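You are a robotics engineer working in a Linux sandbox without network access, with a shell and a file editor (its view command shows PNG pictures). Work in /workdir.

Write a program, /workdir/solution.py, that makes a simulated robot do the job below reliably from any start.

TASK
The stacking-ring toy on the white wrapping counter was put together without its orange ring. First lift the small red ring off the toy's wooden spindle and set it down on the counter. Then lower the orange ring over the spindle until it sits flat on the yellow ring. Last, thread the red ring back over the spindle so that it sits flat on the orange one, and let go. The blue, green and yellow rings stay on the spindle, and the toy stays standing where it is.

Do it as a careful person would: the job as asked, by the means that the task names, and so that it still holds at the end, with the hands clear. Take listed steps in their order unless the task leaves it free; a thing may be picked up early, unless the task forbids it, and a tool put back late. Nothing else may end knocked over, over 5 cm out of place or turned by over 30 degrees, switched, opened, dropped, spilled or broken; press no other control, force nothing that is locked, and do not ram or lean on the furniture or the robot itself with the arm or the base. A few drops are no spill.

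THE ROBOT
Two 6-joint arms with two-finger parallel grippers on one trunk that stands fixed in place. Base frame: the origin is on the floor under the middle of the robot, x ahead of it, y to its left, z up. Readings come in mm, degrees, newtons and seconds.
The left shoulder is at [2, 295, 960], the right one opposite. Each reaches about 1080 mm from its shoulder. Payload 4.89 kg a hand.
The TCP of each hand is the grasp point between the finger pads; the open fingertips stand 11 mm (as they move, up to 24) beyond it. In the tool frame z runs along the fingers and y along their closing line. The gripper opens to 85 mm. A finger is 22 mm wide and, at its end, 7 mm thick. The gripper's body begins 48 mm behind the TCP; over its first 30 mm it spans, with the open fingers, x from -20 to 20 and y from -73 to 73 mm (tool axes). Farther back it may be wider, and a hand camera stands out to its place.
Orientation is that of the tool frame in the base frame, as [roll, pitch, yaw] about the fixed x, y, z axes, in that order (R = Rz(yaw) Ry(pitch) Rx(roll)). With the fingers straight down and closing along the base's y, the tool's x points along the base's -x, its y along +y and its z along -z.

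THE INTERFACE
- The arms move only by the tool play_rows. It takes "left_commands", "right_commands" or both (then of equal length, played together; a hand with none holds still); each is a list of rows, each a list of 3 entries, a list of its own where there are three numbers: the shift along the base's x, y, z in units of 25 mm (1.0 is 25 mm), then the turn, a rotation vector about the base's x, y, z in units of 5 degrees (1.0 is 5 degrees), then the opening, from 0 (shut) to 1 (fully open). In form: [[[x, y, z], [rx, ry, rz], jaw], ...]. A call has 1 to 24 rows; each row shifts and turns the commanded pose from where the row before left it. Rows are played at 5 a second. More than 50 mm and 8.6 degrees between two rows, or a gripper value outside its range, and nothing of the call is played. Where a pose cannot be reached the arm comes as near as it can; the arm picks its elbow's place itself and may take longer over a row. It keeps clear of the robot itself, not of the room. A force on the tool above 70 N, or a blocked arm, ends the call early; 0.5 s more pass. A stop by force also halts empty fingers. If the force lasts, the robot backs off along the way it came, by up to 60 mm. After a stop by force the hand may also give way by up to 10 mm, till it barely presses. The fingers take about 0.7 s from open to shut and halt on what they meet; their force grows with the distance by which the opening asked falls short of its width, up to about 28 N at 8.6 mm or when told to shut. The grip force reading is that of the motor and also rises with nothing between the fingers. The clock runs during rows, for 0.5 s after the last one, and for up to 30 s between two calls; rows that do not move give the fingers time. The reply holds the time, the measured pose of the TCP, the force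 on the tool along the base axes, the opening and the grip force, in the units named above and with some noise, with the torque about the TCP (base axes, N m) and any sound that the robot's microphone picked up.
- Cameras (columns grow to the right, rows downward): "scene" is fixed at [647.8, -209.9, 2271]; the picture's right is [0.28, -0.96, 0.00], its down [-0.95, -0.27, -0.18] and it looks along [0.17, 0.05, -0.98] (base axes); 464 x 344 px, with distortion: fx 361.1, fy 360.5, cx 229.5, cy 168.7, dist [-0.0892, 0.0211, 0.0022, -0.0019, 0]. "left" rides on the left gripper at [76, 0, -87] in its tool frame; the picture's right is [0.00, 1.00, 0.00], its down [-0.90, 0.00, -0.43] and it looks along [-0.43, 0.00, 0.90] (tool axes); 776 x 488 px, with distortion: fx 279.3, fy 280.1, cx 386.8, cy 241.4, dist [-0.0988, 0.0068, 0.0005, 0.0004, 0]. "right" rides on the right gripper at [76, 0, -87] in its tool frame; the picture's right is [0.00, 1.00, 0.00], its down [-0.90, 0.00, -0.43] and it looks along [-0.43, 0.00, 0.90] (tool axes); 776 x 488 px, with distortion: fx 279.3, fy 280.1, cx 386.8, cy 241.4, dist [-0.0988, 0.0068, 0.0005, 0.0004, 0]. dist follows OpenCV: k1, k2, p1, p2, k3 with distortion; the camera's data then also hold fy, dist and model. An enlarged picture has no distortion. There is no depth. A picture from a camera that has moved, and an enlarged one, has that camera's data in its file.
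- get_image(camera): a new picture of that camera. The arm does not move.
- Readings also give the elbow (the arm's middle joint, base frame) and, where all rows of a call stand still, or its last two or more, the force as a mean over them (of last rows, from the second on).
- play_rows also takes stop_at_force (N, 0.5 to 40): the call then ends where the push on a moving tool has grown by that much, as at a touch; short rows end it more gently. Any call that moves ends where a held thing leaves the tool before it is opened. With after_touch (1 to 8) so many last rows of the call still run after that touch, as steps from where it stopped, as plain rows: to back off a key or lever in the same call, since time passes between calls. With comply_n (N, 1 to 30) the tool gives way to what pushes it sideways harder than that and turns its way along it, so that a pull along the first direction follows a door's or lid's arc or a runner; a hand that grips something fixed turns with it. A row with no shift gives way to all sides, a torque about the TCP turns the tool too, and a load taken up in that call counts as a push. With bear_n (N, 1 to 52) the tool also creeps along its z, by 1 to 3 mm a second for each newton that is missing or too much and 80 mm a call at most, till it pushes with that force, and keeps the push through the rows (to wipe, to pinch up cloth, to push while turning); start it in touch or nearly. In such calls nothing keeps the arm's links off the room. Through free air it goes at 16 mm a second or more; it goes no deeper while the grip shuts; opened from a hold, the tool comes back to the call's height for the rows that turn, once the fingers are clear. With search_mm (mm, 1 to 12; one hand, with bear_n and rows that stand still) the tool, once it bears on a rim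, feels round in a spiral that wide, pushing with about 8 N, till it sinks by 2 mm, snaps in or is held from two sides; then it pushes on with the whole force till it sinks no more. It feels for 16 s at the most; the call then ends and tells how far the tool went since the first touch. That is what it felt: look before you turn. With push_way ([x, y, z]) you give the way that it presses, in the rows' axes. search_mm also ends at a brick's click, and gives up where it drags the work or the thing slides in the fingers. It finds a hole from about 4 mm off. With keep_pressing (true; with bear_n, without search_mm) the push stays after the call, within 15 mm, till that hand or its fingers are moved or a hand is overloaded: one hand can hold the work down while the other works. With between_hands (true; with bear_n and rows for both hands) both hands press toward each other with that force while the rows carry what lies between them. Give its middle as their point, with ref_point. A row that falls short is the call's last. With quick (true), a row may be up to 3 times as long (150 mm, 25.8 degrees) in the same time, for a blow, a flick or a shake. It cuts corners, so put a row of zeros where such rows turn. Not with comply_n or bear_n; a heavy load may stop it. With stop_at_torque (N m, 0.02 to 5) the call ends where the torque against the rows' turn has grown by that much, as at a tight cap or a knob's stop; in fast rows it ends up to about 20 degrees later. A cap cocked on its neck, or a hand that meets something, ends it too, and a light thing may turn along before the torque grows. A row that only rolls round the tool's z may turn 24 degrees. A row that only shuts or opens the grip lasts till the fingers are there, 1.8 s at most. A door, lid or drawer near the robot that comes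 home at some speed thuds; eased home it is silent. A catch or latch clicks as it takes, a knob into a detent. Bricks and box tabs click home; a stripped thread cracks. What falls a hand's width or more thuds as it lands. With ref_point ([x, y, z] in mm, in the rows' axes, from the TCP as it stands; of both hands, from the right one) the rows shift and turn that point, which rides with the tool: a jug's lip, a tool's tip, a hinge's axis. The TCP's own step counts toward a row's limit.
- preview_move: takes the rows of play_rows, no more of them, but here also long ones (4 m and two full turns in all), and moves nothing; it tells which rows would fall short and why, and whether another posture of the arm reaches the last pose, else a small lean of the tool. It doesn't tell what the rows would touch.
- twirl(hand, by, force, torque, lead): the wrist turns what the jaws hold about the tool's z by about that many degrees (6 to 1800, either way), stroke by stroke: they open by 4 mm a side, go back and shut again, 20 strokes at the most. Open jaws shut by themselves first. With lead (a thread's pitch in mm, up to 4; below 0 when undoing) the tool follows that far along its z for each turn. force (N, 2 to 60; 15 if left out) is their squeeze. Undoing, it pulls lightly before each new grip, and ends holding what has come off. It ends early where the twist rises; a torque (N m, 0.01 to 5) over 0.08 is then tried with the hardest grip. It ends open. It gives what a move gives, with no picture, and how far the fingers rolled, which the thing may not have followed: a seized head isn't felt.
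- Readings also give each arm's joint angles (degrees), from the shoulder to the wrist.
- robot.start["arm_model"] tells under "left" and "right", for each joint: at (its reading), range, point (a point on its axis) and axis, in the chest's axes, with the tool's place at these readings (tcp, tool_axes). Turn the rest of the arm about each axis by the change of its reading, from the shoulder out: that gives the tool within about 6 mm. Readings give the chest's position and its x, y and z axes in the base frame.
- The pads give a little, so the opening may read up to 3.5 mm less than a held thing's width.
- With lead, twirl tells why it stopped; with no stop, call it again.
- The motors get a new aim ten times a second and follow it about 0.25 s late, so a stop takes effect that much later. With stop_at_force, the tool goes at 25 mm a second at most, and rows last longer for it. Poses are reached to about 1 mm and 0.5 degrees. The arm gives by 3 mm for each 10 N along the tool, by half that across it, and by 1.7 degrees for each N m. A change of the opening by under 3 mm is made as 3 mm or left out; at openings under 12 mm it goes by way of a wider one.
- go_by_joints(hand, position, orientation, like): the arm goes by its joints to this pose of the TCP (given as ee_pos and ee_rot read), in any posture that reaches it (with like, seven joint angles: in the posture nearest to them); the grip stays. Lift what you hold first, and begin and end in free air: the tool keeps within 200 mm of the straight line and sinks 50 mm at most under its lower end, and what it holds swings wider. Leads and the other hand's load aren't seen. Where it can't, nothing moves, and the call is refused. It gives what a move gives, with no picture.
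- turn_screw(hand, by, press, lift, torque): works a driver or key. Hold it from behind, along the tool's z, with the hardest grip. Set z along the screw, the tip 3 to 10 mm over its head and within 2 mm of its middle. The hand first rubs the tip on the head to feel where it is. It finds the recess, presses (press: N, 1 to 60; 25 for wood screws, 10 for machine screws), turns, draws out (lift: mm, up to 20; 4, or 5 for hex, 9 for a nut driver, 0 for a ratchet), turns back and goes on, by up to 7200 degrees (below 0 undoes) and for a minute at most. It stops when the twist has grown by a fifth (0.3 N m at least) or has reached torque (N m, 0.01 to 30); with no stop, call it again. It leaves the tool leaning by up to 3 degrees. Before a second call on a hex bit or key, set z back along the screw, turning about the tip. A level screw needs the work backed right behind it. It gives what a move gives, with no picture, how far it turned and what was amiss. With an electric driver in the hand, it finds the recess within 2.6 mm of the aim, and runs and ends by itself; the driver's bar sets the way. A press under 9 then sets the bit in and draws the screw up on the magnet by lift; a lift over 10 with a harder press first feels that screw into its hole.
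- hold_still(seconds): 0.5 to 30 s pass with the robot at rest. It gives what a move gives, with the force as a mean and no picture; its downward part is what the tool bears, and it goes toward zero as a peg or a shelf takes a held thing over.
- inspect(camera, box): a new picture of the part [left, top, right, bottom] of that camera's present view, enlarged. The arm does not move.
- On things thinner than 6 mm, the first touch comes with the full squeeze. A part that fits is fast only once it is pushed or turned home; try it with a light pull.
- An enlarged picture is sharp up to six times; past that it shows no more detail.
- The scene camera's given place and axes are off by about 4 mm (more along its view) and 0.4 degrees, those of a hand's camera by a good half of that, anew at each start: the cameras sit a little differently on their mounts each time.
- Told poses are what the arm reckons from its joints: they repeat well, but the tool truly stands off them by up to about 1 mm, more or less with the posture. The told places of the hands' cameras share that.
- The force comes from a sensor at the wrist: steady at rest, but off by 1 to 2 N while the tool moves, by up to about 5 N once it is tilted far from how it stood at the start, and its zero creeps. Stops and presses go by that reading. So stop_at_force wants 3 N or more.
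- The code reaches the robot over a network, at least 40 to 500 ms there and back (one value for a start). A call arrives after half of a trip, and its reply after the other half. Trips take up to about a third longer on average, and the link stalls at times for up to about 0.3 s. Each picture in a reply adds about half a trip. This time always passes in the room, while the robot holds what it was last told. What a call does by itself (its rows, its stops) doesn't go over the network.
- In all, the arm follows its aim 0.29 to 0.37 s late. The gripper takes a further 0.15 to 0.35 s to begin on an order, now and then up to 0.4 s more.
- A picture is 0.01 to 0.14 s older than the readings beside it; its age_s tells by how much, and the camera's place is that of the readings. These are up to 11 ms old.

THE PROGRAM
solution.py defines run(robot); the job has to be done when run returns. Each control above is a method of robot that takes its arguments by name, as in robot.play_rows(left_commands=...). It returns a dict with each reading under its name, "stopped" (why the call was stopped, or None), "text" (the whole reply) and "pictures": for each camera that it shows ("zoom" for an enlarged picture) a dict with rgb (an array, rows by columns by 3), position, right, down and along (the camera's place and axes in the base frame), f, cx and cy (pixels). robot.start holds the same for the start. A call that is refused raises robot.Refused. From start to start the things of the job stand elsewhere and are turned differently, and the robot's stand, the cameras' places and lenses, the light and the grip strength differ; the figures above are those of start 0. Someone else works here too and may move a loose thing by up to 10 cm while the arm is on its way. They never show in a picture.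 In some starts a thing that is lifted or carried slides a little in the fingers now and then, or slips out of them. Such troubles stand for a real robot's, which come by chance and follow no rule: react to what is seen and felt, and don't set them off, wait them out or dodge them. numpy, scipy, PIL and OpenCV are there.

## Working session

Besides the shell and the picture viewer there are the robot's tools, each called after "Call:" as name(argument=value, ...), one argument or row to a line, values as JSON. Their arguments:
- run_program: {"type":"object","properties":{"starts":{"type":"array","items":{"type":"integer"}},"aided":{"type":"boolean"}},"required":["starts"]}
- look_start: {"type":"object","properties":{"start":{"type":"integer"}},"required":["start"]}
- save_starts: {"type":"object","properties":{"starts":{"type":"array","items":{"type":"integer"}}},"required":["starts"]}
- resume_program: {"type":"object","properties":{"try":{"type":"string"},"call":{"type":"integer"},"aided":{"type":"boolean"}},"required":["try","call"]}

Start 0 reads:
clock: 0.0
left_ee_pos: [364.8, 132.3, 1281.4]
left_ee_rot: [180.0, 0.0, -180.0]
left_contact_force: [0.0, 0.0, 0.0]
left_torque: [0.0, 0.0, 0.0]
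left_finger_gap: 85.2
left_gripper_force: 0.1
left_joint angles: [24.7, -9.1, 0.0, 77.6, 68.5, 90.0, 24.7]
left_elbow: [-4.0, 441.9, 1380.0]
right_ee_pos: [529.9, -182.2, 1177.8]
right_ee_rot: [-180.0, 0.0, 180.0]
right_contact_force: [0.0, 0.0, 0.0]
right_torque: [0.0, 0.0, 0.0]
right_finger_gap: 85.2
right_gripper_force: 0.2
right_joint angles: [12.1, 2.5, 0.0, 82.3, 84.8, 90.0, 12.0]
right_elbow: [77.1, -408.9, 1385.1]
chest position: [0.1, -0.1, 960.1]
chest axes: [[1.0, 0.0, 0.0], [0.0, 1.0, 0.0], [0.0, 0.0, 1.0]]
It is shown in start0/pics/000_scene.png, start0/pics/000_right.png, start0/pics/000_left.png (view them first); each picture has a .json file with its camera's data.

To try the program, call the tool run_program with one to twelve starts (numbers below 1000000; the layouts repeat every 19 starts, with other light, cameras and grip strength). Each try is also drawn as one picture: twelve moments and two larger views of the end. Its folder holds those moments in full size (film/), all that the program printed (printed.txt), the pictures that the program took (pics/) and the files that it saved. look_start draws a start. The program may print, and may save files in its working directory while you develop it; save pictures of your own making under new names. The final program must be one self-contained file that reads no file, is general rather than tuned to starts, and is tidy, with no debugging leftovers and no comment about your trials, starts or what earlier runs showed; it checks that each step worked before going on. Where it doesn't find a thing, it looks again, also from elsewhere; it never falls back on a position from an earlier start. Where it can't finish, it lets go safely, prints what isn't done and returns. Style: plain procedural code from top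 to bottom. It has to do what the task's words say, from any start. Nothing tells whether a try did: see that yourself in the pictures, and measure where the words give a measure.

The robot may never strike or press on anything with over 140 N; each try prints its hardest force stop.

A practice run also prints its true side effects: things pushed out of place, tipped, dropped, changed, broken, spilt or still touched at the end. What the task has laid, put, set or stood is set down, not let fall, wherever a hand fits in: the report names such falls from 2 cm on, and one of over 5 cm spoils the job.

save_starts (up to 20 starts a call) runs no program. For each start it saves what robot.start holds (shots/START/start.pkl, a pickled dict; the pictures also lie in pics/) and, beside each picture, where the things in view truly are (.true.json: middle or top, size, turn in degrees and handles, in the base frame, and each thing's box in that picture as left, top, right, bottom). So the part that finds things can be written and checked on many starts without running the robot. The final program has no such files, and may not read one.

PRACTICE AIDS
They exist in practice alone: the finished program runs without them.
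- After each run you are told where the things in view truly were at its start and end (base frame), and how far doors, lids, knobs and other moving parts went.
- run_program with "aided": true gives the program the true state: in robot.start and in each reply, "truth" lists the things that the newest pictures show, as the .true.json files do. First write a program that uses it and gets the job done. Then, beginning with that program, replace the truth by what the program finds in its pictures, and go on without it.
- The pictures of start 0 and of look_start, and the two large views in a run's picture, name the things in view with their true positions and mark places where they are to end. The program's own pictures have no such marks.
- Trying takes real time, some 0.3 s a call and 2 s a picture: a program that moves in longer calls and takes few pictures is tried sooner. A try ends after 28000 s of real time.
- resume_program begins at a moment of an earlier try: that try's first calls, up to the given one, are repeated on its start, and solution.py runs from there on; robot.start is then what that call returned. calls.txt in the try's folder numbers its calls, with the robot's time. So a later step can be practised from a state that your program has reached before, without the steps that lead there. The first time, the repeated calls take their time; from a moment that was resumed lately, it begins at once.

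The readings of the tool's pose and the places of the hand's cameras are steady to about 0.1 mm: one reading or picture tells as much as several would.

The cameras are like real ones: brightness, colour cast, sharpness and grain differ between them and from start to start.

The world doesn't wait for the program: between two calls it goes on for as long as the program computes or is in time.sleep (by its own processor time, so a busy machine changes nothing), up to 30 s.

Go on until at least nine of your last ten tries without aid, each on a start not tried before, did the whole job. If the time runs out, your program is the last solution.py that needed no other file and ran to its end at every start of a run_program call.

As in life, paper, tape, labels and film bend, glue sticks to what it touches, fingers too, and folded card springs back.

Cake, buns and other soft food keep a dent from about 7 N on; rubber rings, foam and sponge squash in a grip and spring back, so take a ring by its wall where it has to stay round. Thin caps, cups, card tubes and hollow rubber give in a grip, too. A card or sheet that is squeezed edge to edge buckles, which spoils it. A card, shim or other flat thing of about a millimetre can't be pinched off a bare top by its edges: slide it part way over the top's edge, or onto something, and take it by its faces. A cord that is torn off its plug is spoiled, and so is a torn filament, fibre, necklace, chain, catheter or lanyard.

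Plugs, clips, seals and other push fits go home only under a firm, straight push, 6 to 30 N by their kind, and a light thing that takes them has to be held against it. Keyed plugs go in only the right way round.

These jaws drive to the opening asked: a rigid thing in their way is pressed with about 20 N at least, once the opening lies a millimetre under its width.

```bash
cd /workdir; ls -laR . | head -50; cat start0/pics/*.json; nproc; python3 -c "import cv2, scipy, numpy; print(cv2.__version__, scipy.__version__, numpy.__version__)"
```

```text
.:
total 16
drwxr-xr-x  4 agent agent 4096 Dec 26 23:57 .
drwxr-xr-x 22 root  root  4096 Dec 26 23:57 ..
drwxr-xr-x  2 agent agent 4096 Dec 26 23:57 pics
drwxr-xr-x  3 agent agent 4096 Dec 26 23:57 start0

./pics:
total 8
drwxr-xr-x 2 agent agent 4096 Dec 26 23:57 .
drwxr-xr-x 4 agent agent 4096 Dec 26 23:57 ..

./start0:
total 12
drwxr-xr-x 3 agent agent 4096 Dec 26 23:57 .
drwxr-xr-x 4 agent agent 4096 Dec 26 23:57 ..
drwxr-xr-x 2 agent agent 4096 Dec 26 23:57 pics

./start0/pics:
total 1176
drwxr-xr-x 2 agent agent   4096 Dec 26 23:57 .
drwxr-xr-x 3 agent agent   4096 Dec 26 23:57 ..
-rw-r--r-- 1 agent agent    272 Jan  1  1970 000_left.json
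-rw-r--r-- 1 agent agent 527771 Jan  1  1970 000_left.png
-rw-r--r-- 1 agent agent    269 Jan  1  1970 000_right.json
-rw-r--r-- 1 agent agent 420712 Jan  1  1970 000_right.png
-rw-r--r-- 1 agent agent    275 Jan  1  1970 000_scene.json
-rw-r--r-- 1 agent agent 231800 Jan  1  1970 000_scene.png
{"position": [289.2, 131.2, 1368.4], "right": [0.0002, 1.0, 0.0001], "down": [0.9021, -0.0002, 0.4316], "along": [0.4316, -0.0001, -0.9021], "f": 279.3, "cx": 386.8, "cy": 241.4, "fy": 280.1, "dist": [-0.0988, 0.0068, 0.0005, 0.0004, 0], "model": "radial", "age_s": 0.027}{"position": [454.3, -182.6, 1265.1], "right": [-0.0004, 1.0, 0.0009], "down": [0.9024, -0.0, 0.4311], "along": [0.4311, 0.001, -0.9024], "f": 279.3, "cx": 386.8, "cy": 241.4, "fy": 280.1, "dist": [-0.0988, 0.0068, 0.0005, 0.0004, 0], "model": "radial", "age_s": 0.027}{"position": [647.8, -209.9, 2271.0], "right": [0.2785, -0.9604, 0.0], "down": [-0.9455, -0.2742, -0.1758], "along": [0.1689, 0.049, -0.9844], "f": 361.1, "cx": 229.5, "cy": 168.7, "fy": 360.5, "dist": [-0.0892, 0.0211, 0.0022, -0.0019, 0], "model": "radial", "age_s": 0.095}2
4.12.0 1.16.1 2.3.5
```

View /workdir/start0/pics/000_scene.png

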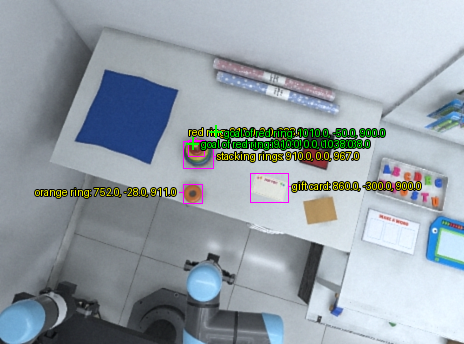

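View /workdir/start0/pics/000_right.png

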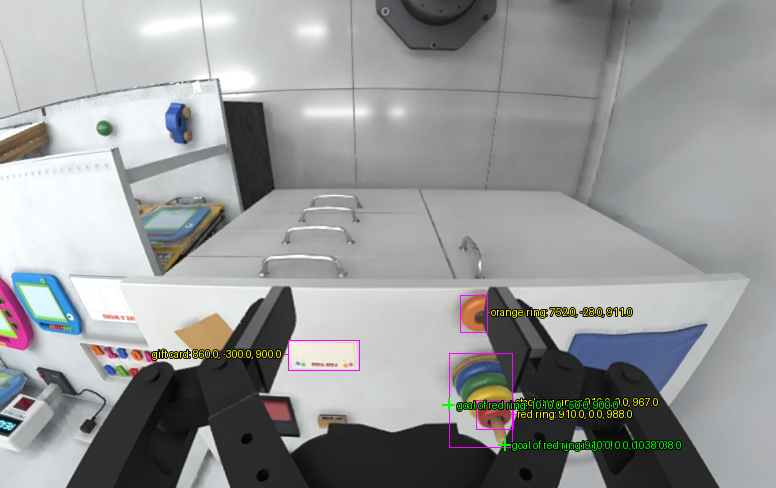

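View /workdir/start0/pics/000_left.png

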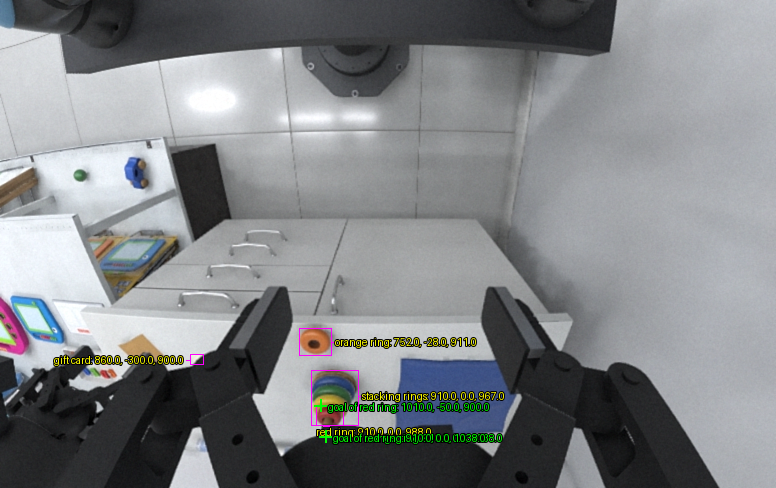

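Call:
save_starts(
  starts=[0,1,2,3,4,5,6,7,8,9,10,11,12,13,14,15,16,17,18],
)

```text
shots/0: start.pkl, pics/000_scene.true.json, pics/000_right.true.json, pics/000_left.true.json
shots/1: start.pkl, pics/000_scene.true.json, pics/000_right.true.json, pics/000_left.true.json
shots/2: start.pkl, pics/000_scene.true.json, pics/000_right.true.json, pics/000_left.true.json
shots/3: start.pkl, pics/000_scene.true.json, pics/000_right.true.json, pics/000_left.true.json
shots/4: start.pkl, pics/000_scene.true.json, pics/000_right.true.json, pics/000_left.true.json
shots/5: start.pkl, pics/000_scene.true.json, pics/000_right.true.json, pics/000_left.true.json
shots/6: start.pkl, pics/000_scene.true.json, pics/000_right.true.json, pics/000_left.true.json
shots/7: start.pkl, pics/000_scene.true.json, pics/000_right.true.json, pics/000_left.true.json
shots/8: start.pkl, pics/000_scene.true.json, pics/000_right.true.json, pics/000_left.true.json
shots/9: start.pkl, pics/000_scene.true.json, pics/000_right.true.json, pics/000_left.true.json
shots/10: start.pkl, pics/000_scene.true.json, pics/000_right.true.json, pics/000_left.true.json
shots/11: start.pkl, pics/000_scene.true.json, pics/000_right.true.json, pics/000_left.true.json
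shots/12: start.pkl, pics/000_scene.true.json, pics/000_right.true.json, pics/000_left.true.json
shots/13: start.pkl, pics/000_scene.true.json, pics/000_right.true.json, pics/000_left.true.json
shots/14: start.pkl, pics/000_scene.true.json, pics/000_right.true.json, pics/000_left.true.json
shots/15: start.pkl, pics/000_scene.true.json, pics/000_right.true.json, pics/000_left.true.json
shots/16: start.pkl, pics/000_scene.true.json, pics/000_right.true.json, pics/000_left.true.json
shots/17: start.pkl, pics/000_scene.true.json, pics/000_right.true.json, pics/000_left.true.json
shots/18: start.pkl, pics/000_scene.true.json, pics/000_right.true.json, pics/000_left.true.json
```

```bash
cd /workdir; ls shots/0 shots/0/pics; cat shots/0/pics/*.true.json; python3 -c "
import pickle
s=pickle.load(open('shots/0/start.pkl','rb'))
for k,v in s.items():
    if k=='pictures':
        for c,p in v.items(): print(c,{a:(b if a!='rgb' else b.shape) for a,b in p.items()})
    else: print(k,v)
"
```

```text
shots/0:
pics
start.pkl

shots/0/pics:
000_left.json
000_left.png
000_left.true.json
000_right.json
000_right.png
000_right.true.json
000_scene.json
000_scene.png
000_scene.true.json
{"time_s": 0.0, "things": [{"name": "red ring", "centre": [910.0, 0.0, 988.0], "size": [58.0, 55.0, 22.0], "yaw": -90.0, "tilt": 0, "foot_top_z": [977.0, 999.0], "box": [316, 406, 343, 425]}, {"name": "wrapping counter", "top": [1010.0, -50.0, 900.0], "size": [1120.0, 520.0], "yaw": -90.0}, {"name": "orange ring", "centre": [752.0, -28.0, 911.0], "size": [70.0, 67.0, 22.0], "yaw": -178.0, "tilt": 0, "foot_top_z": [900.0, 921.0], "box": [299, 328, 331, 355]}, {"name": "stacking rings", "centre": [910.0, 0.0, 967.0], "size": [115.0, 115.0, 135.0], "yaw": -90.0, "tilt": 0, "foot_top_z": [900.0, 1035.0], "box":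 [311, 370, 358, 425]}, {"name": "gift card", "centre": [860.0, -300.0, 900.0], "size": [127.0, 76.0, 0.0], "yaw": -90.0, "tilt": 0, "foot_top_z": [900.0, 900.0], "box": [190, 354, 203, 364]}]}{"time_s": 0.0, "things": [{"name": "red ring", "centre": [910.0, 0.0, 988.0], "size": [58.0, 55.0, 22.0], "yaw": -90.0, "tilt": 0, "foot_top_z": [977.0, 999.0], "box": [476, 400, 513, 429]}, {"name": "wrapping counter", "top": [1010.0, -50.0, 900.0], "size": [1120.0, 520.0], "yaw": -90.0}, {"name": "orange ring", "centre": [752.0, -28.0, 911.0], "size": [70.0, 67.0, 22.0], "yaw": -178.0, "tilt": 0, "foot_top_z": [900.0, 921.0], "box": [460, 295, 487, 332]}, {"name": "stacking rings", "centre": [910.0, 0.0, 967.0], "size": [115.0, 115.0, 135.0], "yaw": -90.0, "tilt": 0, "foot_top_z": [900.0, 1035.0], "box": [449, 353, 512, 447]}, {"name": "gift card", "centre": [860.0, -300.0, 900.0], "size": [127.0, 76.0, 0.0], "yaw": -90.0, "tilt": 0, "foot_top_z": [900.0, 900.0], "box": [288, 340, 359, 370]}]}{"time_s": 0.0, "things": [{"name": "red ring", "centre": [910.0, 0.0, 988.0], "size": [58.0, 55.0, 22.0], "yaw": -90.0, "tilt": 0, "foot_top_z": [977.0, 999.0], "box": [188, 140, 204, 156]}, {"name": "wrapping counter", "top": [1010.0, -50.0, 900.0], "size": [1120.0, 520.0], "yaw": -90.0}, {"name": "orange ring", "centre": [752.0, -28.0, 911.0], "size": [70.0, 67.0, 22.0], "yaw": -178.0, "tilt": 0, "foot_top_z": [900.0, 921.0], "box": [183, 184, 202, 203]}, {"name": "stacking rings", "centre": [910.0, 0.0, 967.0], "size": [115.0, 115.0, 135.0], "yaw": -90.0, "tilt": 0, "foot_top_z": [900.0, 1035.0], "box": [183, 141, 213, 168]}, {"name": "gift card", "centre": [860.0, -300.0, 900.0], "size": [127.0, 76.0, 0.0], "yaw": -90.0, "tilt": 0, "foot_top_z": [900.0, 900.0], "box": [250, 173, 288, 202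]}]}stopped None
text clock: 0.0
left_ee_pos: [364.8, 132.3, 1281.4]
left_ee_rot: [180.0, 0.0, -180.0]
left_contact_force: [0.0, 0.0, 0.0]
left_torque: [0.0, 0.0, 0.0]
left_finger_gap: 85.2
left_gripper_force: 0.1
left_joint angles: [24.7, -9.1, 0.0, 77.6, 68.5, 90.0, 24.7]
left_elbow: [-4.0, 441.9, 1380.0]
right_ee_pos: [529.9, -182.2, 1177.8]
right_ee_rot: [-180.0, 0.0, 180.0]
right_contact_force: [0.0, 0.0, 0.0]
right_torque: [0.0, 0.0, 0.0]
right_finger_gap: 85.2
right_gripper_force: 0.2
right_joint angles: [12.1, 2.5, 0.0, 82.3, 84.8, 90.0, 12.0]
right_elbow: [77.1, -408.9, 1385.1]
chest position: [0.1, -0.1, 960.1]
chest axes: [[1.0, 0.0, 0.0], [0.0, 1.0, 0.0], [0.0, 0.0, 1.0]]
clock 0.0
left_ee_pos [364.8, 132.3, 1281.4]
left_ee_rot [180.0, 0.0, -180.0]
left_contact_force [0.0, 0.0, 0.0]
left_torque [0.0, 0.0, 0.0]
left_finger_gap 85.2
left_gripper_force 0.1
left_joint angles [24.7, -9.1, 0.0, 77.6, 68.5, 90.0, 24.7]
left_elbow [-4.0, 441.9, 1380.0]
right_ee_pos [529.9, -182.2, 1177.8]
right_ee_rot [-180.0, 0.0, 180.0]
right_contact_force [0.0, 0.0, 0.0]
right_torque [0.0, 0.0, 0.0]
right_finger_gap 85.2
right_gripper_force 0.2
right_joint angles [12.1, 2.5, 0.0, 82.3, 84.8, 90.0, 12.0]
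right_elbow [77.1, -408.9, 1385.1]
chest position [0.1, -0.1, 960.1]
chest axes [[1.0, 0.0, 0.0], [0.0, 1.0, 0.0], [0.0, 0.0, 1.0]]
scene {'position': array([ 647.8, -209.9, 2271. ]), 'right': array([ 0.2785, -0.9604,  0.    ]), 'down': array([-0.9455, -0.2742, -0.1758]), 'along': array([ 0.1689,  0.049 , -0.9844]), 'f': 361.1, 'cx': 229.5, 'cy': 168.7, 'fy': 360.5, 'dist': array([-0.0892,  0.0211,  0.0022, -0.0019,  0.    ]), 'model': 'radial', 'age_s': 0.095, 'rgb': (344, 464, 3)}
right {'position': array([ 454.3, -182.6, 1265.1]), 'right': array([-4.e-04,  1.e+00,  9.e-04]), 'down': array([ 0.9024, -0.    ,  0.4311]), 'along': array([ 0.4311,  0.001 , -0.9024]), 'f': 279.3, 'cx': 386.8, 'cy': 241.4, 'fy': 280.1, 'dist': array([-0.0988,  0.0068,  0.0005,  0.0004,  0.    ]), 'model': 'radial', 'age_s': 0.027, 'rgb': (488, 776, 3)}
left {'position': array([ 289.2,  131.2, 1368.4]), 'right': array([2.e-04, 1.e+00, 1.e-04]), 'down': array([ 9.021e-01, -2.000e-04,  4.316e-01]), 'along': array([ 4.316e-01, -1.000e-04, -9.021e-01]), 'f': 279.3, 'cx': 386.8, 'cy': 241.4, 'fy': 280.1, 'dist': array([-0.0988,  0.0068,  0.0005,  0.0004,  0.    ]), 'model': 'radial', 'age_s': 0.027, 'rgb': (488, 776, 3)}
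arm_model {'left': {'at': [24.73, -9.14, 0.0, 77.63, 68.52, 90.01, 24.74], 'range': [[-170.0, 170.0], [-95.0, 112.0], [0.0, 0.0], [2.0, 164.0], [-66.0, 273.0], [-170.0, 170.0], [-175.0, 175.0]], 'point': [[60.0, 420.0, 0.0], [2.3, 294.7, 0.0], [2.3, 294.7, 0.0], [-4.3, 441.9, 419.6], [327.0, 289.3, 563.4], [273.8, 174.0, 563.4], [364.7, 132.2, 463.4]], 'axis': [[0.0, 0.0, -1.0], [0.4183, 0.9083, 0.0], [0.0, 0.0, 0.0], [0.4183, 0.9083, 0.0], [-0.4183, -0.9083, 0.0], [0.9083, -0.4183, 0.0006], [-0.0006, 0.0, 1.0]], 'slides': [False, False, False, False, False, False, False], 'tcp': [364.8, 132.2, 321.4], 'tool_axes': [[-1.0, -0.0001, -0.0006], [-0.0001, 1.0, 0.0], [0.0006, 0.0, -1.0]]}, 'right': {'at': [12.07, 2.53, 0.0, 82.3, 84.84, 89.96, 12.03], 'range': [[-170.0, 170.0], [-95.0, 112.0], [0.0, 0.0], [2.0, 164.0], [-66.0, 273.0], [-170.0, 170.0], [-175.0, 175.0]], 'point': [[60.0, -420.0, 0.0], [31.1, -285.1, 0.0], [31.1, -285.1, 0.0], [76.9, -409.2, 424.6], [458.6, -327.6, 459.9], [432.1, -203.4, 459.9], [529.9, -182.4, 359.9]], 'axis': [[0.0, 0.0, 1.0], [-0.2092, 0.9779, 0.0], [0.0, 0.0, 0.0], [-0.2092, 0.9779, 0.0], [0.2092, -0.9779, 0.0], [-0.9779, -0.2092, -0.0002], [0.0001, 0.0007, -1.0]], 'slides': [False, False, False, False, False, False, False], 'tcp': [529.9, -182.3, 217.9], 'tool_axes': [[-1.0, -0.0008, -0.0001], [-0.0008, 1.0, 0.0007], [0.0001, 0.0007, -1.0]]}}
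```

```bash
cd /workdir; python3 -c "
import pickle, json, numpy as np, cv2
ims=[]
for i in range(19):
    s=pickle.load(open(f'shots/{i}/start.pkl','rb'))
    t=json.load(open(f'shots/{i}/pics/000_scene.true.json'))
    print(i, 'L',s['left_ee_pos'],s['left_ee_rot'],'R',s['right_ee_pos'],s['right_ee_rot'],'chest',s['chest position'], 'cam',s['pictures']['scene']['position'],s['pictures']['scene']['f'],s['pictures']['scene']['rgb'].shape, s['pictures']['left']['f'],s['pictures']['left']['rgb'].shape)
    for th in t['things']: print('    ',{k:v for k,v in th.items() if k not in ('box',)})
    ims.append(cv2.resize(s['pictures']['scene']['rgb'][...,::-1],(464,344)))
ims.append(ims[0]*0)
cv2.imwrite('m1.png',np.vstack([np.hstack(ims[r*4:r*4+4]) for r in range(0,3)]))
cv2.imwrite('m2.png',np.vstack([np.hstack(ims[r*4:r*4+4]) for r in range(3,5)]))
"
```

```text
0 L [364.8, 132.3, 1281.4] [180.0, 0.0, -180.0] R [529.9, -182.2, 1177.8] [-180.0, 0.0, 180.0] chest [0.1, -0.1, 960.1] cam [ 647.8 -209.9 2271. ] 361.1 (344, 464, 3) 279.3 (488, 776, 3)
     {'name': 'red ring', 'centre': [910.0, 0.0, 988.0], 'size': [58.0, 55.0, 22.0], 'yaw': -90.0, 'tilt': 0, 'foot_top_z': [977.0, 999.0]}
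     {'name': 'wrapping counter', 'top': [1010.0, -50.0, 900.0], 'size': [1120.0, 520.0], 'yaw': -90.0}
     {'name': 'orange ring', 'centre': [752.0, -28.0, 911.0], 'size': [70.0, 67.0, 22.0], 'yaw': -178.0, 'tilt': 0, 'foot_top_z': [900.0, 921.0]}
     {'name': 'stacking rings', 'centre': [910.0, 0.0, 967.0], 'size': [115.0, 115.0, 135.0], 'yaw': -90.0, 'tilt': 0, 'foot_top_z': [900.0, 1035.0]}
     {'name': 'gift card', 'centre': [860.0, -300.0, 900.0], 'size': [127.0, 76.0, 0.0], 'yaw': -90.0, 'tilt': 0, 'foot_top_z': [900.0, 900.0]}
1 L [515.8, 221.4, 1206.3] [-180.0, 0.1, 180.0] R [516.9, -215.6, 1203.1] [180.0, 0.0, -180.0] chest [-0.0, -0.0, 959.9] cam [1092.7 -260.6 2193.6] 271.1 (344, 464, 3) 279.3 (488, 776, 3)
     {'name': 'red ring', 'centre': [810.0, 0.0, 988.0], 'size': [58.0, 55.0, 22.0], 'yaw': -90.0, 'tilt': 0, 'foot_top_z': [977.0, 999.0]}
     {'name': 'wrapping counter', 'top': [910.0, -50.0, 900.0], 'size': [1120.0, 520.0], 'yaw': -90.0}
     {'name': 'orange ring', 'centre': [648.0, -70.0, 911.0], 'size': [70.0, 67.0, 22.0], 'yaw': -88.0, 'tilt': 0, 'foot_top_z': [900.0, 921.0]}
     {'name': 'stacking rings', 'centre': [810.0, 0.0, 967.0], 'size': [115.0, 115.0, 135.0], 'yaw': -90.0, 'tilt': 0, 'foot_top_z': [900.0, 1035.0]}
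     {'name': 'gift card', 'centre': [760.0, -300.0, 900.0], 'size': [127.0, 76.0, 0.0], 'yaw': -90.0, 'tilt': 0, 'foot_top_z': [900.0, 900.0]}
     {'name': 'yellow ring', 'centre': [810.0, 0.0, 967.0], 'size': [83.0, 79.0, 22.0], 'yaw': -90.0, 'tilt': 0, 'foot_top_z': [956.0, 977.0]}
     {'name': 'green ring', 'centre': [810.0, 0.0, 945.0], 'size': [95.0, 91.0, 22.0], 'yaw': -90.0, 'tilt': 0, 'foot_top_z': [934.0, 956.0]}
2 L [370.0, 117.8, 1278.0] [-180.0, 0.0, 180.0] R [437.3, -181.8, 1254.9] [180.0, 0.0, 180.0] chest [-0.1, -0.1, 960.1] cam [ 859.5   49.4 2282.4] 265.9 (344, 464, 3) 279.3 (488, 776, 3)
     {'name': 'red ring', 'centre': [910.0, -50.0, 988.0], 'size': [58.0, 55.0, 22.0], 'yaw': -90.0, 'tilt': 0, 'foot_top_z': [977.0, 999.0]}
     {'name': 'wrapping counter', 'top': [1010.0, -100.0, 900.0], 'size': [1120.0, 520.0], 'yaw': -90.0}
     {'name': 'orange ring', 'centre': [759.0, 73.0, 911.0], 'size': [70.0, 67.0, 22.0], 'yaw': -60.0, 'tilt': 0, 'foot_top_z': [900.0, 921.0]}
     {'name': 'stacking rings', 'centre': [910.0, -50.0, 967.0], 'size': [115.0, 115.0, 135.0], 'yaw': -90.0, 'tilt': 0, 'foot_top_z': [900.0, 1035.0]}
3 L [351.5, 165.8, 1285.4] [-179.9, 0.1, -180.0] R [443.1, -167.6, 1257.4] [180.0, 0.1, -180.0] chest [0.1, 0.1, 960.0] cam [1097.1 -472.2 2202.5] 239.5 (344, 464, 3) 279.3 (488, 776, 3)
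     {'name': 'red ring', 'centre': [910.0, -50.0, 988.0], 'size': [58.0, 55.0, 22.0], 'yaw': -90.0, 'tilt': 0, 'foot_top_z': [977.0, 999.0]}
     {'name': 'wrapping counter', 'top': [1010.0, -100.0, 900.0], 'size': [1120.0, 520.0], 'yaw': -90.0}
     {'name': 'orange ring', 'centre': [766.0, 38.0, 911.0], 'size': [70.0, 67.0, 22.0], 'yaw': 159.0, 'tilt': 0, 'foot_top_z': [900.0, 921.0]}
     {'name': 'stacking rings', 'centre': [910.0, -50.0, 967.0], 'size': [115.0, 115.0, 135.0], 'yaw': -90.0, 'tilt': 0, 'foot_top_z': [900.0, 1035.0]}
4 L [440.6, 175.8, 1215.8] [-180.0, 0.1, -180.0] R [430.2, -199.3, 1251.7] [180.0, 0.0, 180.0] chest [-0.0, -0.1, 960.1] cam [1044.3 -112.5 2258.5] 367.3 (344, 464, 3) 279.3 (488, 776, 3)
     {'name': 'red ring', 'centre': [910.0, -50.0, 988.0], 'size': [58.0, 55.0, 22.0], 'yaw': -90.0, 'tilt': 0, 'foot_top_z': [977.0, 999.0]}
     {'name': 'wrapping counter', 'top': [1010.0, -100.0, 900.0], 'size': [1120.0, 520.0], 'yaw': -90.0}
     {'name': 'orange ring', 'centre': [746.0, -145.0, 911.0], 'size': [70.0, 67.0, 22.0], 'yaw': 177.0, 'tilt': 0, 'foot_top_z': [900.0, 921.0]}
     {'name': 'stacking rings', 'centre': [910.0, -50.0, 967.0], 'size': [115.0, 115.0, 135.0], 'yaw': -90.0, 'tilt': 0, 'foot_top_z': [900.0, 1035.0]}
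5 L [378.6, 84.1, 1248.7] [-179.9, 0.0, 179.9] R [505.1, -242.8, 1203.6] [-180.0, 0.0, -180.0] chest [-0.1, -0.0, 959.8] cam [ 887.   338.6 2169.1] 371.6 (344, 464, 3) 279.3 (488, 776, 3)
     {'name': 'red ring', 'centre': [810.0, -50.0, 988.0], 'size': [58.0, 55.0, 22.0], 'yaw': -90.0, 'tilt': 0, 'foot_top_z': [977.0, 999.0]}
     {'name': 'wrapping counter', 'top': [910.0, -100.0, 900.0], 'size': [1120.0, 520.0], 'yaw': -90.0}
     {'name': 'orange ring', 'centre': [694.0, -61.0, 911.0], 'size': [70.0, 67.0, 22.0], 'yaw': 174.0, 'tilt': 0, 'foot_top_z': [900.0, 921.0]}
     {'name': 'stacking rings', 'centre': [810.0, -50.0, 967.0], 'size': [115.0, 115.0, 135.0], 'yaw': -90.0, 'tilt': 0, 'foot_top_z': [900.0, 1035.0]}
     {'name': 'gift card', 'centre': [760.0, -350.0, 900.0], 'size': [127.0, 76.0, 0.0], 'yaw': -90.0, 'tilt': 0, 'foot_top_z': [900.0, 900.0]}
     {'name': 'yellow ring', 'centre': [810.0, -50.0, 967.0], 'size': [83.0, 79.0, 22.0], 'yaw': -90.0, 'tilt': 0, 'foot_top_z': [956.0, 977.0]}
     {'name': 'green ring', 'centre': [810.0, -50.0, 945.0], 'size': [95.0, 91.0, 22.0], 'yaw': -90.0, 'tilt': 0, 'foot_top_z': [934.0, 956.0]}
6 L [504.2, 245.5, 1210.3] [-180.0, 0.0, 180.0] R [529.1, -184.4, 1179.8] [-180.0, 0.0, 180.0] chest [-0.0, 0.0, 960.1] cam [ 969.7  -24.8 2248.6] 342.4 (344, 464, 3) 279.3 (488, 776, 3)
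     {'name': 'red ring', 'centre': [910.0, -50.0, 988.0], 'size': [58.0, 55.0, 22.0], 'yaw': -90.0, 'tilt': 0, 'foot_top_z': [977.0, 999.0]}
     {'name': 'wrapping counter', 'top': [1010.0, -100.0, 900.0], 'size': [1120.0, 520.0], 'yaw': -90.0}
     {'name': 'orange ring', 'centre': [758.0, 109.0, 911.0], 'size': [70.0, 67.0, 22.0], 'yaw': -133.0, 'tilt': 0, 'foot_top_z': [900.0, 921.0]}
     {'name': 'stacking rings', 'centre': [910.0, -50.0, 967.0], 'size': [115.0, 115.0, 135.0], 'yaw': -90.0, 'tilt': 0, 'foot_top_z': [900.0, 1035.0]}
7 L [447.6, 157.9, 1235.6] [-180.0, 0.1, -180.0] R [429.6, -200.6, 1256.8] [180.0, 0.0, 180.0] chest [-0.0, 0.1, 959.9] cam [ 714.4  -58.2 2244.3] 407.4 (344, 464, 3) 279.3 (488, 776, 3)
     {'name': 'red ring', 'centre': [810.0, 0.0, 988.0], 'size': [58.0, 55.0, 22.0], 'yaw': -90.0, 'tilt': 0, 'foot_top_z': [977.0, 999.0]}
     {'name': 'wrapping counter', 'top': [910.0, -50.0, 900.0], 'size': [1120.0, 520.0], 'yaw': -90.0}
     {'name': 'orange ring', 'centre': [678.0, -96.0, 911.0], 'size': [70.0, 67.0, 22.0], 'yaw': -22.0, 'tilt': 0, 'foot_top_z': [900.0, 921.0]}
     {'name': 'stacking rings', 'centre': [810.0, 0.0, 967.0], 'size': [115.0, 115.0, 135.0], 'yaw': -90.0, 'tilt': 0, 'foot_top_z': [900.0, 1035.0]}
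8 L [509.7, 233.0, 1225.2] [180.0, 0.0, 180.0] R [518.4, -212.7, 1194.6] [-180.0, 0.0, -180.0] chest [-0.1, -0.1, 960.0] cam [1026.2  128.4 2219.5] 391.7 (344, 464, 3) 279.3 (488, 776, 3)
     {'name': 'red ring', 'centre': [860.0, 0.0, 988.0], 'size': [58.0, 55.0, 22.0], 'yaw': -90.0, 'tilt': 0, 'foot_top_z': [977.0, 999.0]}
     {'name': 'wrapping counter', 'top': [960.0, -50.0, 900.0], 'size': [1120.0, 520.0], 'yaw': -90.0}
     {'name': 'orange ring', 'centre': [714.0, 28.0, 911.0], 'size': [70.0, 67.0, 22.0], 'yaw': 57.0, 'tilt': 0, 'foot_top_z': [900.0, 921.0]}
     {'name': 'stacking rings', 'centre': [860.0, 0.0, 967.0], 'size': [115.0, 115.0, 135.0], 'yaw': -90.0, 'tilt': 0, 'foot_top_z': [900.0, 1035.0]}
     {'name': 'gift card', 'centre': [810.0, -300.0, 900.0], 'size': [127.0, 76.0, 0.0], 'yaw': -90.0, 'tilt': 0, 'foot_top_z': [900.0, 900.0]}
9 L [370.0, 115.4, 1264.7] [180.0, 0.0, 180.0] R [432.0, -194.7, 1249.8] [179.9, 0.1, -180.0] chest [0.1, 0.1, 960.2] cam [ 847.4  319.4 2178.6] 358.9 (344, 464, 3) 279.3 (488, 776, 3)
     {'name': 'red ring', 'centre': [860.0, -100.0, 988.0], 'size': [58.0, 55.0, 22.0], 'yaw': -90.0, 'tilt': 0, 'foot_top_z': [977.0, 999.0]}
     {'name': 'wrapping counter', 'top': [960.0, -150.0, 900.0], 'size': [1120.0, 520.0], 'yaw': -90.0}
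     {'name': 'orange ring', 'centre': [699.0, 46.0, 911.0], 'size': [70.0, 67.0, 22.0], 'yaw': -49.0, 'tilt': 0, 'foot_top_z': [900.0, 921.0]}
     {'name': 'stacking rings', 'centre': [860.0, -100.0, 967.0], 'size': [115.0, 115.0, 135.0], 'yaw': -90.0, 'tilt': 0, 'foot_top_z': [900.0, 1035.0]}
10 L [370.5, 113.6, 1272.8] [-180.0, 0.1, 179.9] R [536.8, -342.7, 1230.4] [180.0, 0.0, -180.0] chest [0.0, 0.1, 959.9] cam [ 877.1  -38.1 2256.5] 300.3 (344, 464, 3) 279.3 (488, 776, 3)
     {'name': 'red ring', 'centre': [810.0, -50.0, 988.0], 'size': [58.0, 55.0, 22.0], 'yaw': -90.0, 'tilt': 0, 'foot_top_z': [977.0, 999.0]}
     {'name': 'wrapping counter', 'top': [910.0, -100.0, 900.0], 'size': [1120.0, 520.0], 'yaw': -90.0}
     {'name': 'orange ring', 'centre': [742.0, -170.0, 911.0], 'size': [70.0, 67.0, 22.0], 'yaw': 5.0, 'tilt': 0, 'foot_top_z': [900.0, 921.0]}
     {'name': 'stacking rings', 'centre': [810.0, -50.0, 967.0], 'size': [115.0, 115.0, 135.0], 'yaw': -90.0, 'tilt': 0, 'foot_top_z': [900.0, 1035.0]}
     {'name': 'gift card', 'centre': [760.0, -350.0, 900.0], 'size': [127.0, 76.0, 0.0], 'yaw': -90.0, 'tilt': 0, 'foot_top_z': [900.0, 900.0]}
     {'name': 'scrap of brown paper', 'centre': [730.0, -561.0, 905.0], 'corners': [[796.0, -594.0, 900.0], [745.0, -488.0, 901.0], [664.0, -527.0, 901.0], [715.0, -633.0, 900.0]], 'top_z': 910.0, 'own_corners': [[664.0, -527.0, 901.0], [715.0, -633.0, 900.0], [796.0, -594.0, 900.0], [745.0, -488.0, 901.0]], 'lies_open': 1.0}
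11 L [448.5, 155.2, 1240.7] [-180.0, 0.1, 180.0] R [511.5, -228.0, 1180.0] [-180.0, 0.0, -179.9] chest [-0.0, -0.1, 959.8] cam [ 952.3 -198.3 2245.4] 269.8 (344, 464, 3) 279.3 (488, 776, 3)
     {'name': 'red ring', 'centre': [860.0, -50.0, 988.0], 'size': [58.0, 55.0, 22.0], 'yaw': -90.0, 'tilt': 0, 'foot_top_z': [977.0, 999.0]}
     {'name': 'wrapping counter', 'top': [960.0, -100.0, 900.0], 'size': [1120.0, 520.0], 'yaw': -90.0}
     {'name': 'orange ring', 'centre': [738.0, -31.0, 911.0], 'size': [70.0, 67.0, 22.0], 'yaw': -179.0, 'tilt': 0, 'foot_top_z': [900.0, 921.0]}
     {'name': 'stacking rings', 'centre': [860.0, -50.0, 967.0], 'size': [115.0, 115.0, 135.0], 'yaw': -90.0, 'tilt': 0, 'foot_top_z': [900.0, 1035.0]}
     {'name': 'gift card', 'centre': [810.0, -350.0, 900.0], 'size': [127.0, 76.0, 0.0], 'yaw': -90.0, 'tilt': 0, 'foot_top_z': [900.0, 900.0]}
     {'name': 'yellow ring', 'centre': [860.0, -50.0, 967.0], 'size': [83.0, 79.0, 22.0], 'yaw': -90.0, 'tilt': 0, 'foot_top_z': [956.0, 977.0]}
12 L [427.2, 206.2, 1247.8] [-180.0, 0.1, -180.0] R [446.8, -159.5, 1230.2] [-180.0, 0.1, 180.0] chest [0.0, -0.0, 959.8] cam [1102.7 -332.7 2191.4] 261.2 (344, 464, 3) 279.3 (488, 776, 3)
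     {'name': 'red ring', 'centre': [860.0, 0.0, 988.0], 'size': [58.0, 55.0, 22.0], 'yaw': -90.0, 'tilt': 0, 'foot_top_z': [977.0, 999.0]}
     {'name': 'wrapping counter', 'top': [960.0, -50.0, 900.0], 'size': [1120.0, 520.0], 'yaw': -90.0}
     {'name': 'orange ring', 'centre': [723.0, 58.0, 911.0], 'size': [70.0, 67.0, 22.0], 'yaw': 144.0, 'tilt': 0, 'foot_top_z': [900.0, 921.0]}
     {'name': 'stacking rings', 'centre': [860.0, 0.0, 967.0], 'size': [115.0, 115.0, 135.0], 'yaw': -90.0, 'tilt': 0, 'foot_top_z': [900.0, 1035.0]}
13 L [370.0, 116.6, 1266.2] [-180.0, 0.0, -180.0] R [416.5, -225.9, 1278.1] [-180.0, 0.0, 180.0] chest [-0.1, 0.1, 960.1] cam [ 942.4 -468.5 2190.1] 246.1 (344, 464, 3) 279.3 (488, 776, 3)
     {'name': 'red ring', 'centre': [810.0, -50.0, 988.0], 'size': [58.0, 55.0, 22.0], 'yaw': -90.0, 'tilt': 0, 'foot_top_z': [977.0, 999.0]}
     {'name': 'wrapping counter', 'top': [910.0, -100.0, 900.0], 'size': [1120.0, 520.0], 'yaw': -90.0}
     {'name': 'orange ring', 'centre': [657.0, -139.0, 911.0], 'size': [70.0, 67.0, 22.0], 'yaw': 35.0, 'tilt': 0, 'foot_top_z': [900.0, 921.0]}
     {'name': 'stacking rings', 'centre': [810.0, -50.0, 967.0], 'size': [115.0, 115.0, 135.0], 'yaw': -90.0, 'tilt': 0, 'foot_top_z': [900.0, 1035.0]}
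14 L [530.0, 183.4, 1179.7] [180.0, 0.0, 180.0] R [361.8, -140.0, 1261.3] [179.8, 0.0, 180.0] chest [0.2, 0.1, 960.0] cam [ 752.5  411.5 2185.5] 308.5 (344, 464, 3) 279.3 (488, 776, 3)
     {'name': 'red ring', 'centre': [860.0, 0.0, 988.0], 'size': [58.0, 55.0, 22.0], 'yaw': -90.0, 'tilt': 0, 'foot_top_z': [977.0, 999.0]}
     {'name': 'wrapping counter', 'top': [960.0, -50.0, 900.0], 'size': [1120.0, 520.0], 'yaw': -90.0}
     {'name': 'orange ring', 'centre': [746.0, 69.0, 911.0], 'size': [70.0, 67.0, 22.0], 'yaw': 74.0, 'tilt': 0, 'foot_top_z': [900.0, 921.0]}
     {'name': 'stacking rings', 'centre': [860.0, 0.0, 967.0], 'size': [115.0, 115.0, 135.0], 'yaw': -90.0, 'tilt': 0, 'foot_top_z': [900.0, 1035.0]}
     {'name': 'yellow ring', 'centre': [860.0, 0.0, 967.0], 'size': [83.0, 79.0, 22.0], 'yaw': -90.0, 'tilt': 0, 'foot_top_z': [956.0, 977.0]}
     {'name': 'green ring', 'centre': [860.0, 0.0, 945.0], 'size': [95.0, 91.0, 22.0], 'yaw': -90.0, 'tilt': 0, 'foot_top_z': [934.0, 956.0]}
15 L [501.2, 251.1, 1228.0] [-180.0, 0.0, 180.0] R [420.2, -220.8, 1283.4] [-180.0, 0.0, 180.0] chest [0.1, -0.1, 960.1] cam [ 846.5   21.6 2253.4] 342.4 (344, 464, 3) 279.3 (488, 776, 3)
     {'name': 'red ring', 'centre': [810.0, 0.0, 988.0], 'size': [58.0, 55.0, 22.0], 'yaw': -90.0, 'tilt': 0, 'foot_top_z': [977.0, 999.0]}
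     {'name': 'wrapping counter', 'top': [910.0, -50.0, 900.0], 'size': [1120.0, 520.0], 'yaw': -90.0}
     {'name': 'orange ring', 'centre': [641.0, -22.0, 911.0], 'size': [70.0, 67.0, 22.0], 'yaw': -172.0, 'tilt': 0, 'foot_top_z': [900.0, 921.0]}
     {'name': 'stacking rings', 'centre': [810.0, 0.0, 967.0], 'size': [115.0, 115.0, 135.0], 'yaw': -90.0, 'tilt': 0, 'foot_top_z': [900.0, 1035.0]}
16 L [503.5, 245.3, 1195.0] [180.0, 0.0, 180.0] R [456.6, -128.9, 1203.7] [180.0, 0.1, -180.0] chest [-0.2, -0.1, 960.0] cam [ 902.1 -230.2 2252.5] 279.2 (344, 464, 3) 279.3 (488, 776, 3)
     {'name': 'red ring', 'centre': [910.0, 0.0, 988.0], 'size': [58.0, 55.0, 22.0], 'yaw': -90.0, 'tilt': 0, 'foot_top_z': [977.0, 999.0]}
     {'name': 'wrapping counter', 'top': [1010.0, -50.0, 900.0], 'size': [1120.0, 520.0], 'yaw': -90.0}
     {'name': 'orange ring', 'centre': [748.0, 257.0, 911.0], 'size': [70.0, 67.0, 22.0], 'yaw': -121.0, 'tilt': 0, 'foot_top_z': [900.0, 921.0]}
     {'name': 'stacking rings', 'centre': [910.0, 0.0, 967.0], 'size': [115.0, 115.0, 135.0], 'yaw': -90.0, 'tilt': 0, 'foot_top_z': [900.0, 1035.0]}
17 L [358.2, 149.5, 1281.3] [179.9, 0.0, -180.0] R [405.0, -246.0, 1282.0] [-180.0, 0.1, 180.0] chest [-0.1, 0.1, 960.1] cam [ 709.8 -484.1 2214.3] 358.8 (344, 464, 3) 279.3 (488, 776, 3)
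     {'name': 'red ring', 'centre': [860.0, -50.0, 988.0], 'size': [58.0, 55.0, 22.0], 'yaw': -90.0, 'tilt': 0, 'foot_top_z': [977.0, 999.0]}
     {'name': 'wrapping counter', 'top': [960.0, -100.0, 900.0], 'size': [1120.0, 520.0], 'yaw': -90.0}
     {'name': 'orange ring', 'centre': [705.0, -142.0, 911.0], 'size': [70.0, 67.0, 22.0], 'yaw': -5.0, 'tilt': 0, 'foot_top_z': [900.0, 921.0]}
     {'name': 'stacking rings', 'centre': [860.0, -50.0, 967.0], 'size': [115.0, 115.0, 135.0], 'yaw': -90.0, 'tilt': 0, 'foot_top_z': [900.0, 1035.0]}
18 L [451.8, 144.1, 1191.7] [-180.0, 0.0, -180.0] R [508.8, -235.0, 1189.6] [180.0, -0.1, 180.0] chest [-0.1, -0.1, 960.2] cam [ 830.5   79.1 2247.4] 269.5 (344, 464, 3) 279.3 (488, 776, 3)
     {'name': 'red ring', 'centre': [860.0, 0.0, 988.0], 'size': [58.0, 55.0, 22.0], 'yaw': -90.0, 'tilt': 0, 'foot_top_z': [977.0, 999.0]}
     {'name': 'wrapping counter', 'top': [960.0, -50.0, 900.0], 'size': [1120.0, 520.0], 'yaw': -90.0}
     {'name': 'orange ring', 'centre': [733.0, 44.0, 911.0], 'size': [70.0, 67.0, 22.0], 'yaw': 70.0, 'tilt': 0, 'foot_top_z': [900.0, 921.0]}
     {'name': 'stacking rings', 'centre': [860.0, 0.0, 967.0], 'size': [115.0, 115.0, 135.0], 'yaw': -90.0, 'tilt': 0, 'foot_top_z': [900.0, 1035.0]}
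     {'name': 'gift card', 'centre': [810.0, -300.0, 900.0], 'size': [127.0, 76.0, 0.0], 'yaw': -90.0, 'tilt': 0, 'foot_top_z': [900.0, 900.0]}
```

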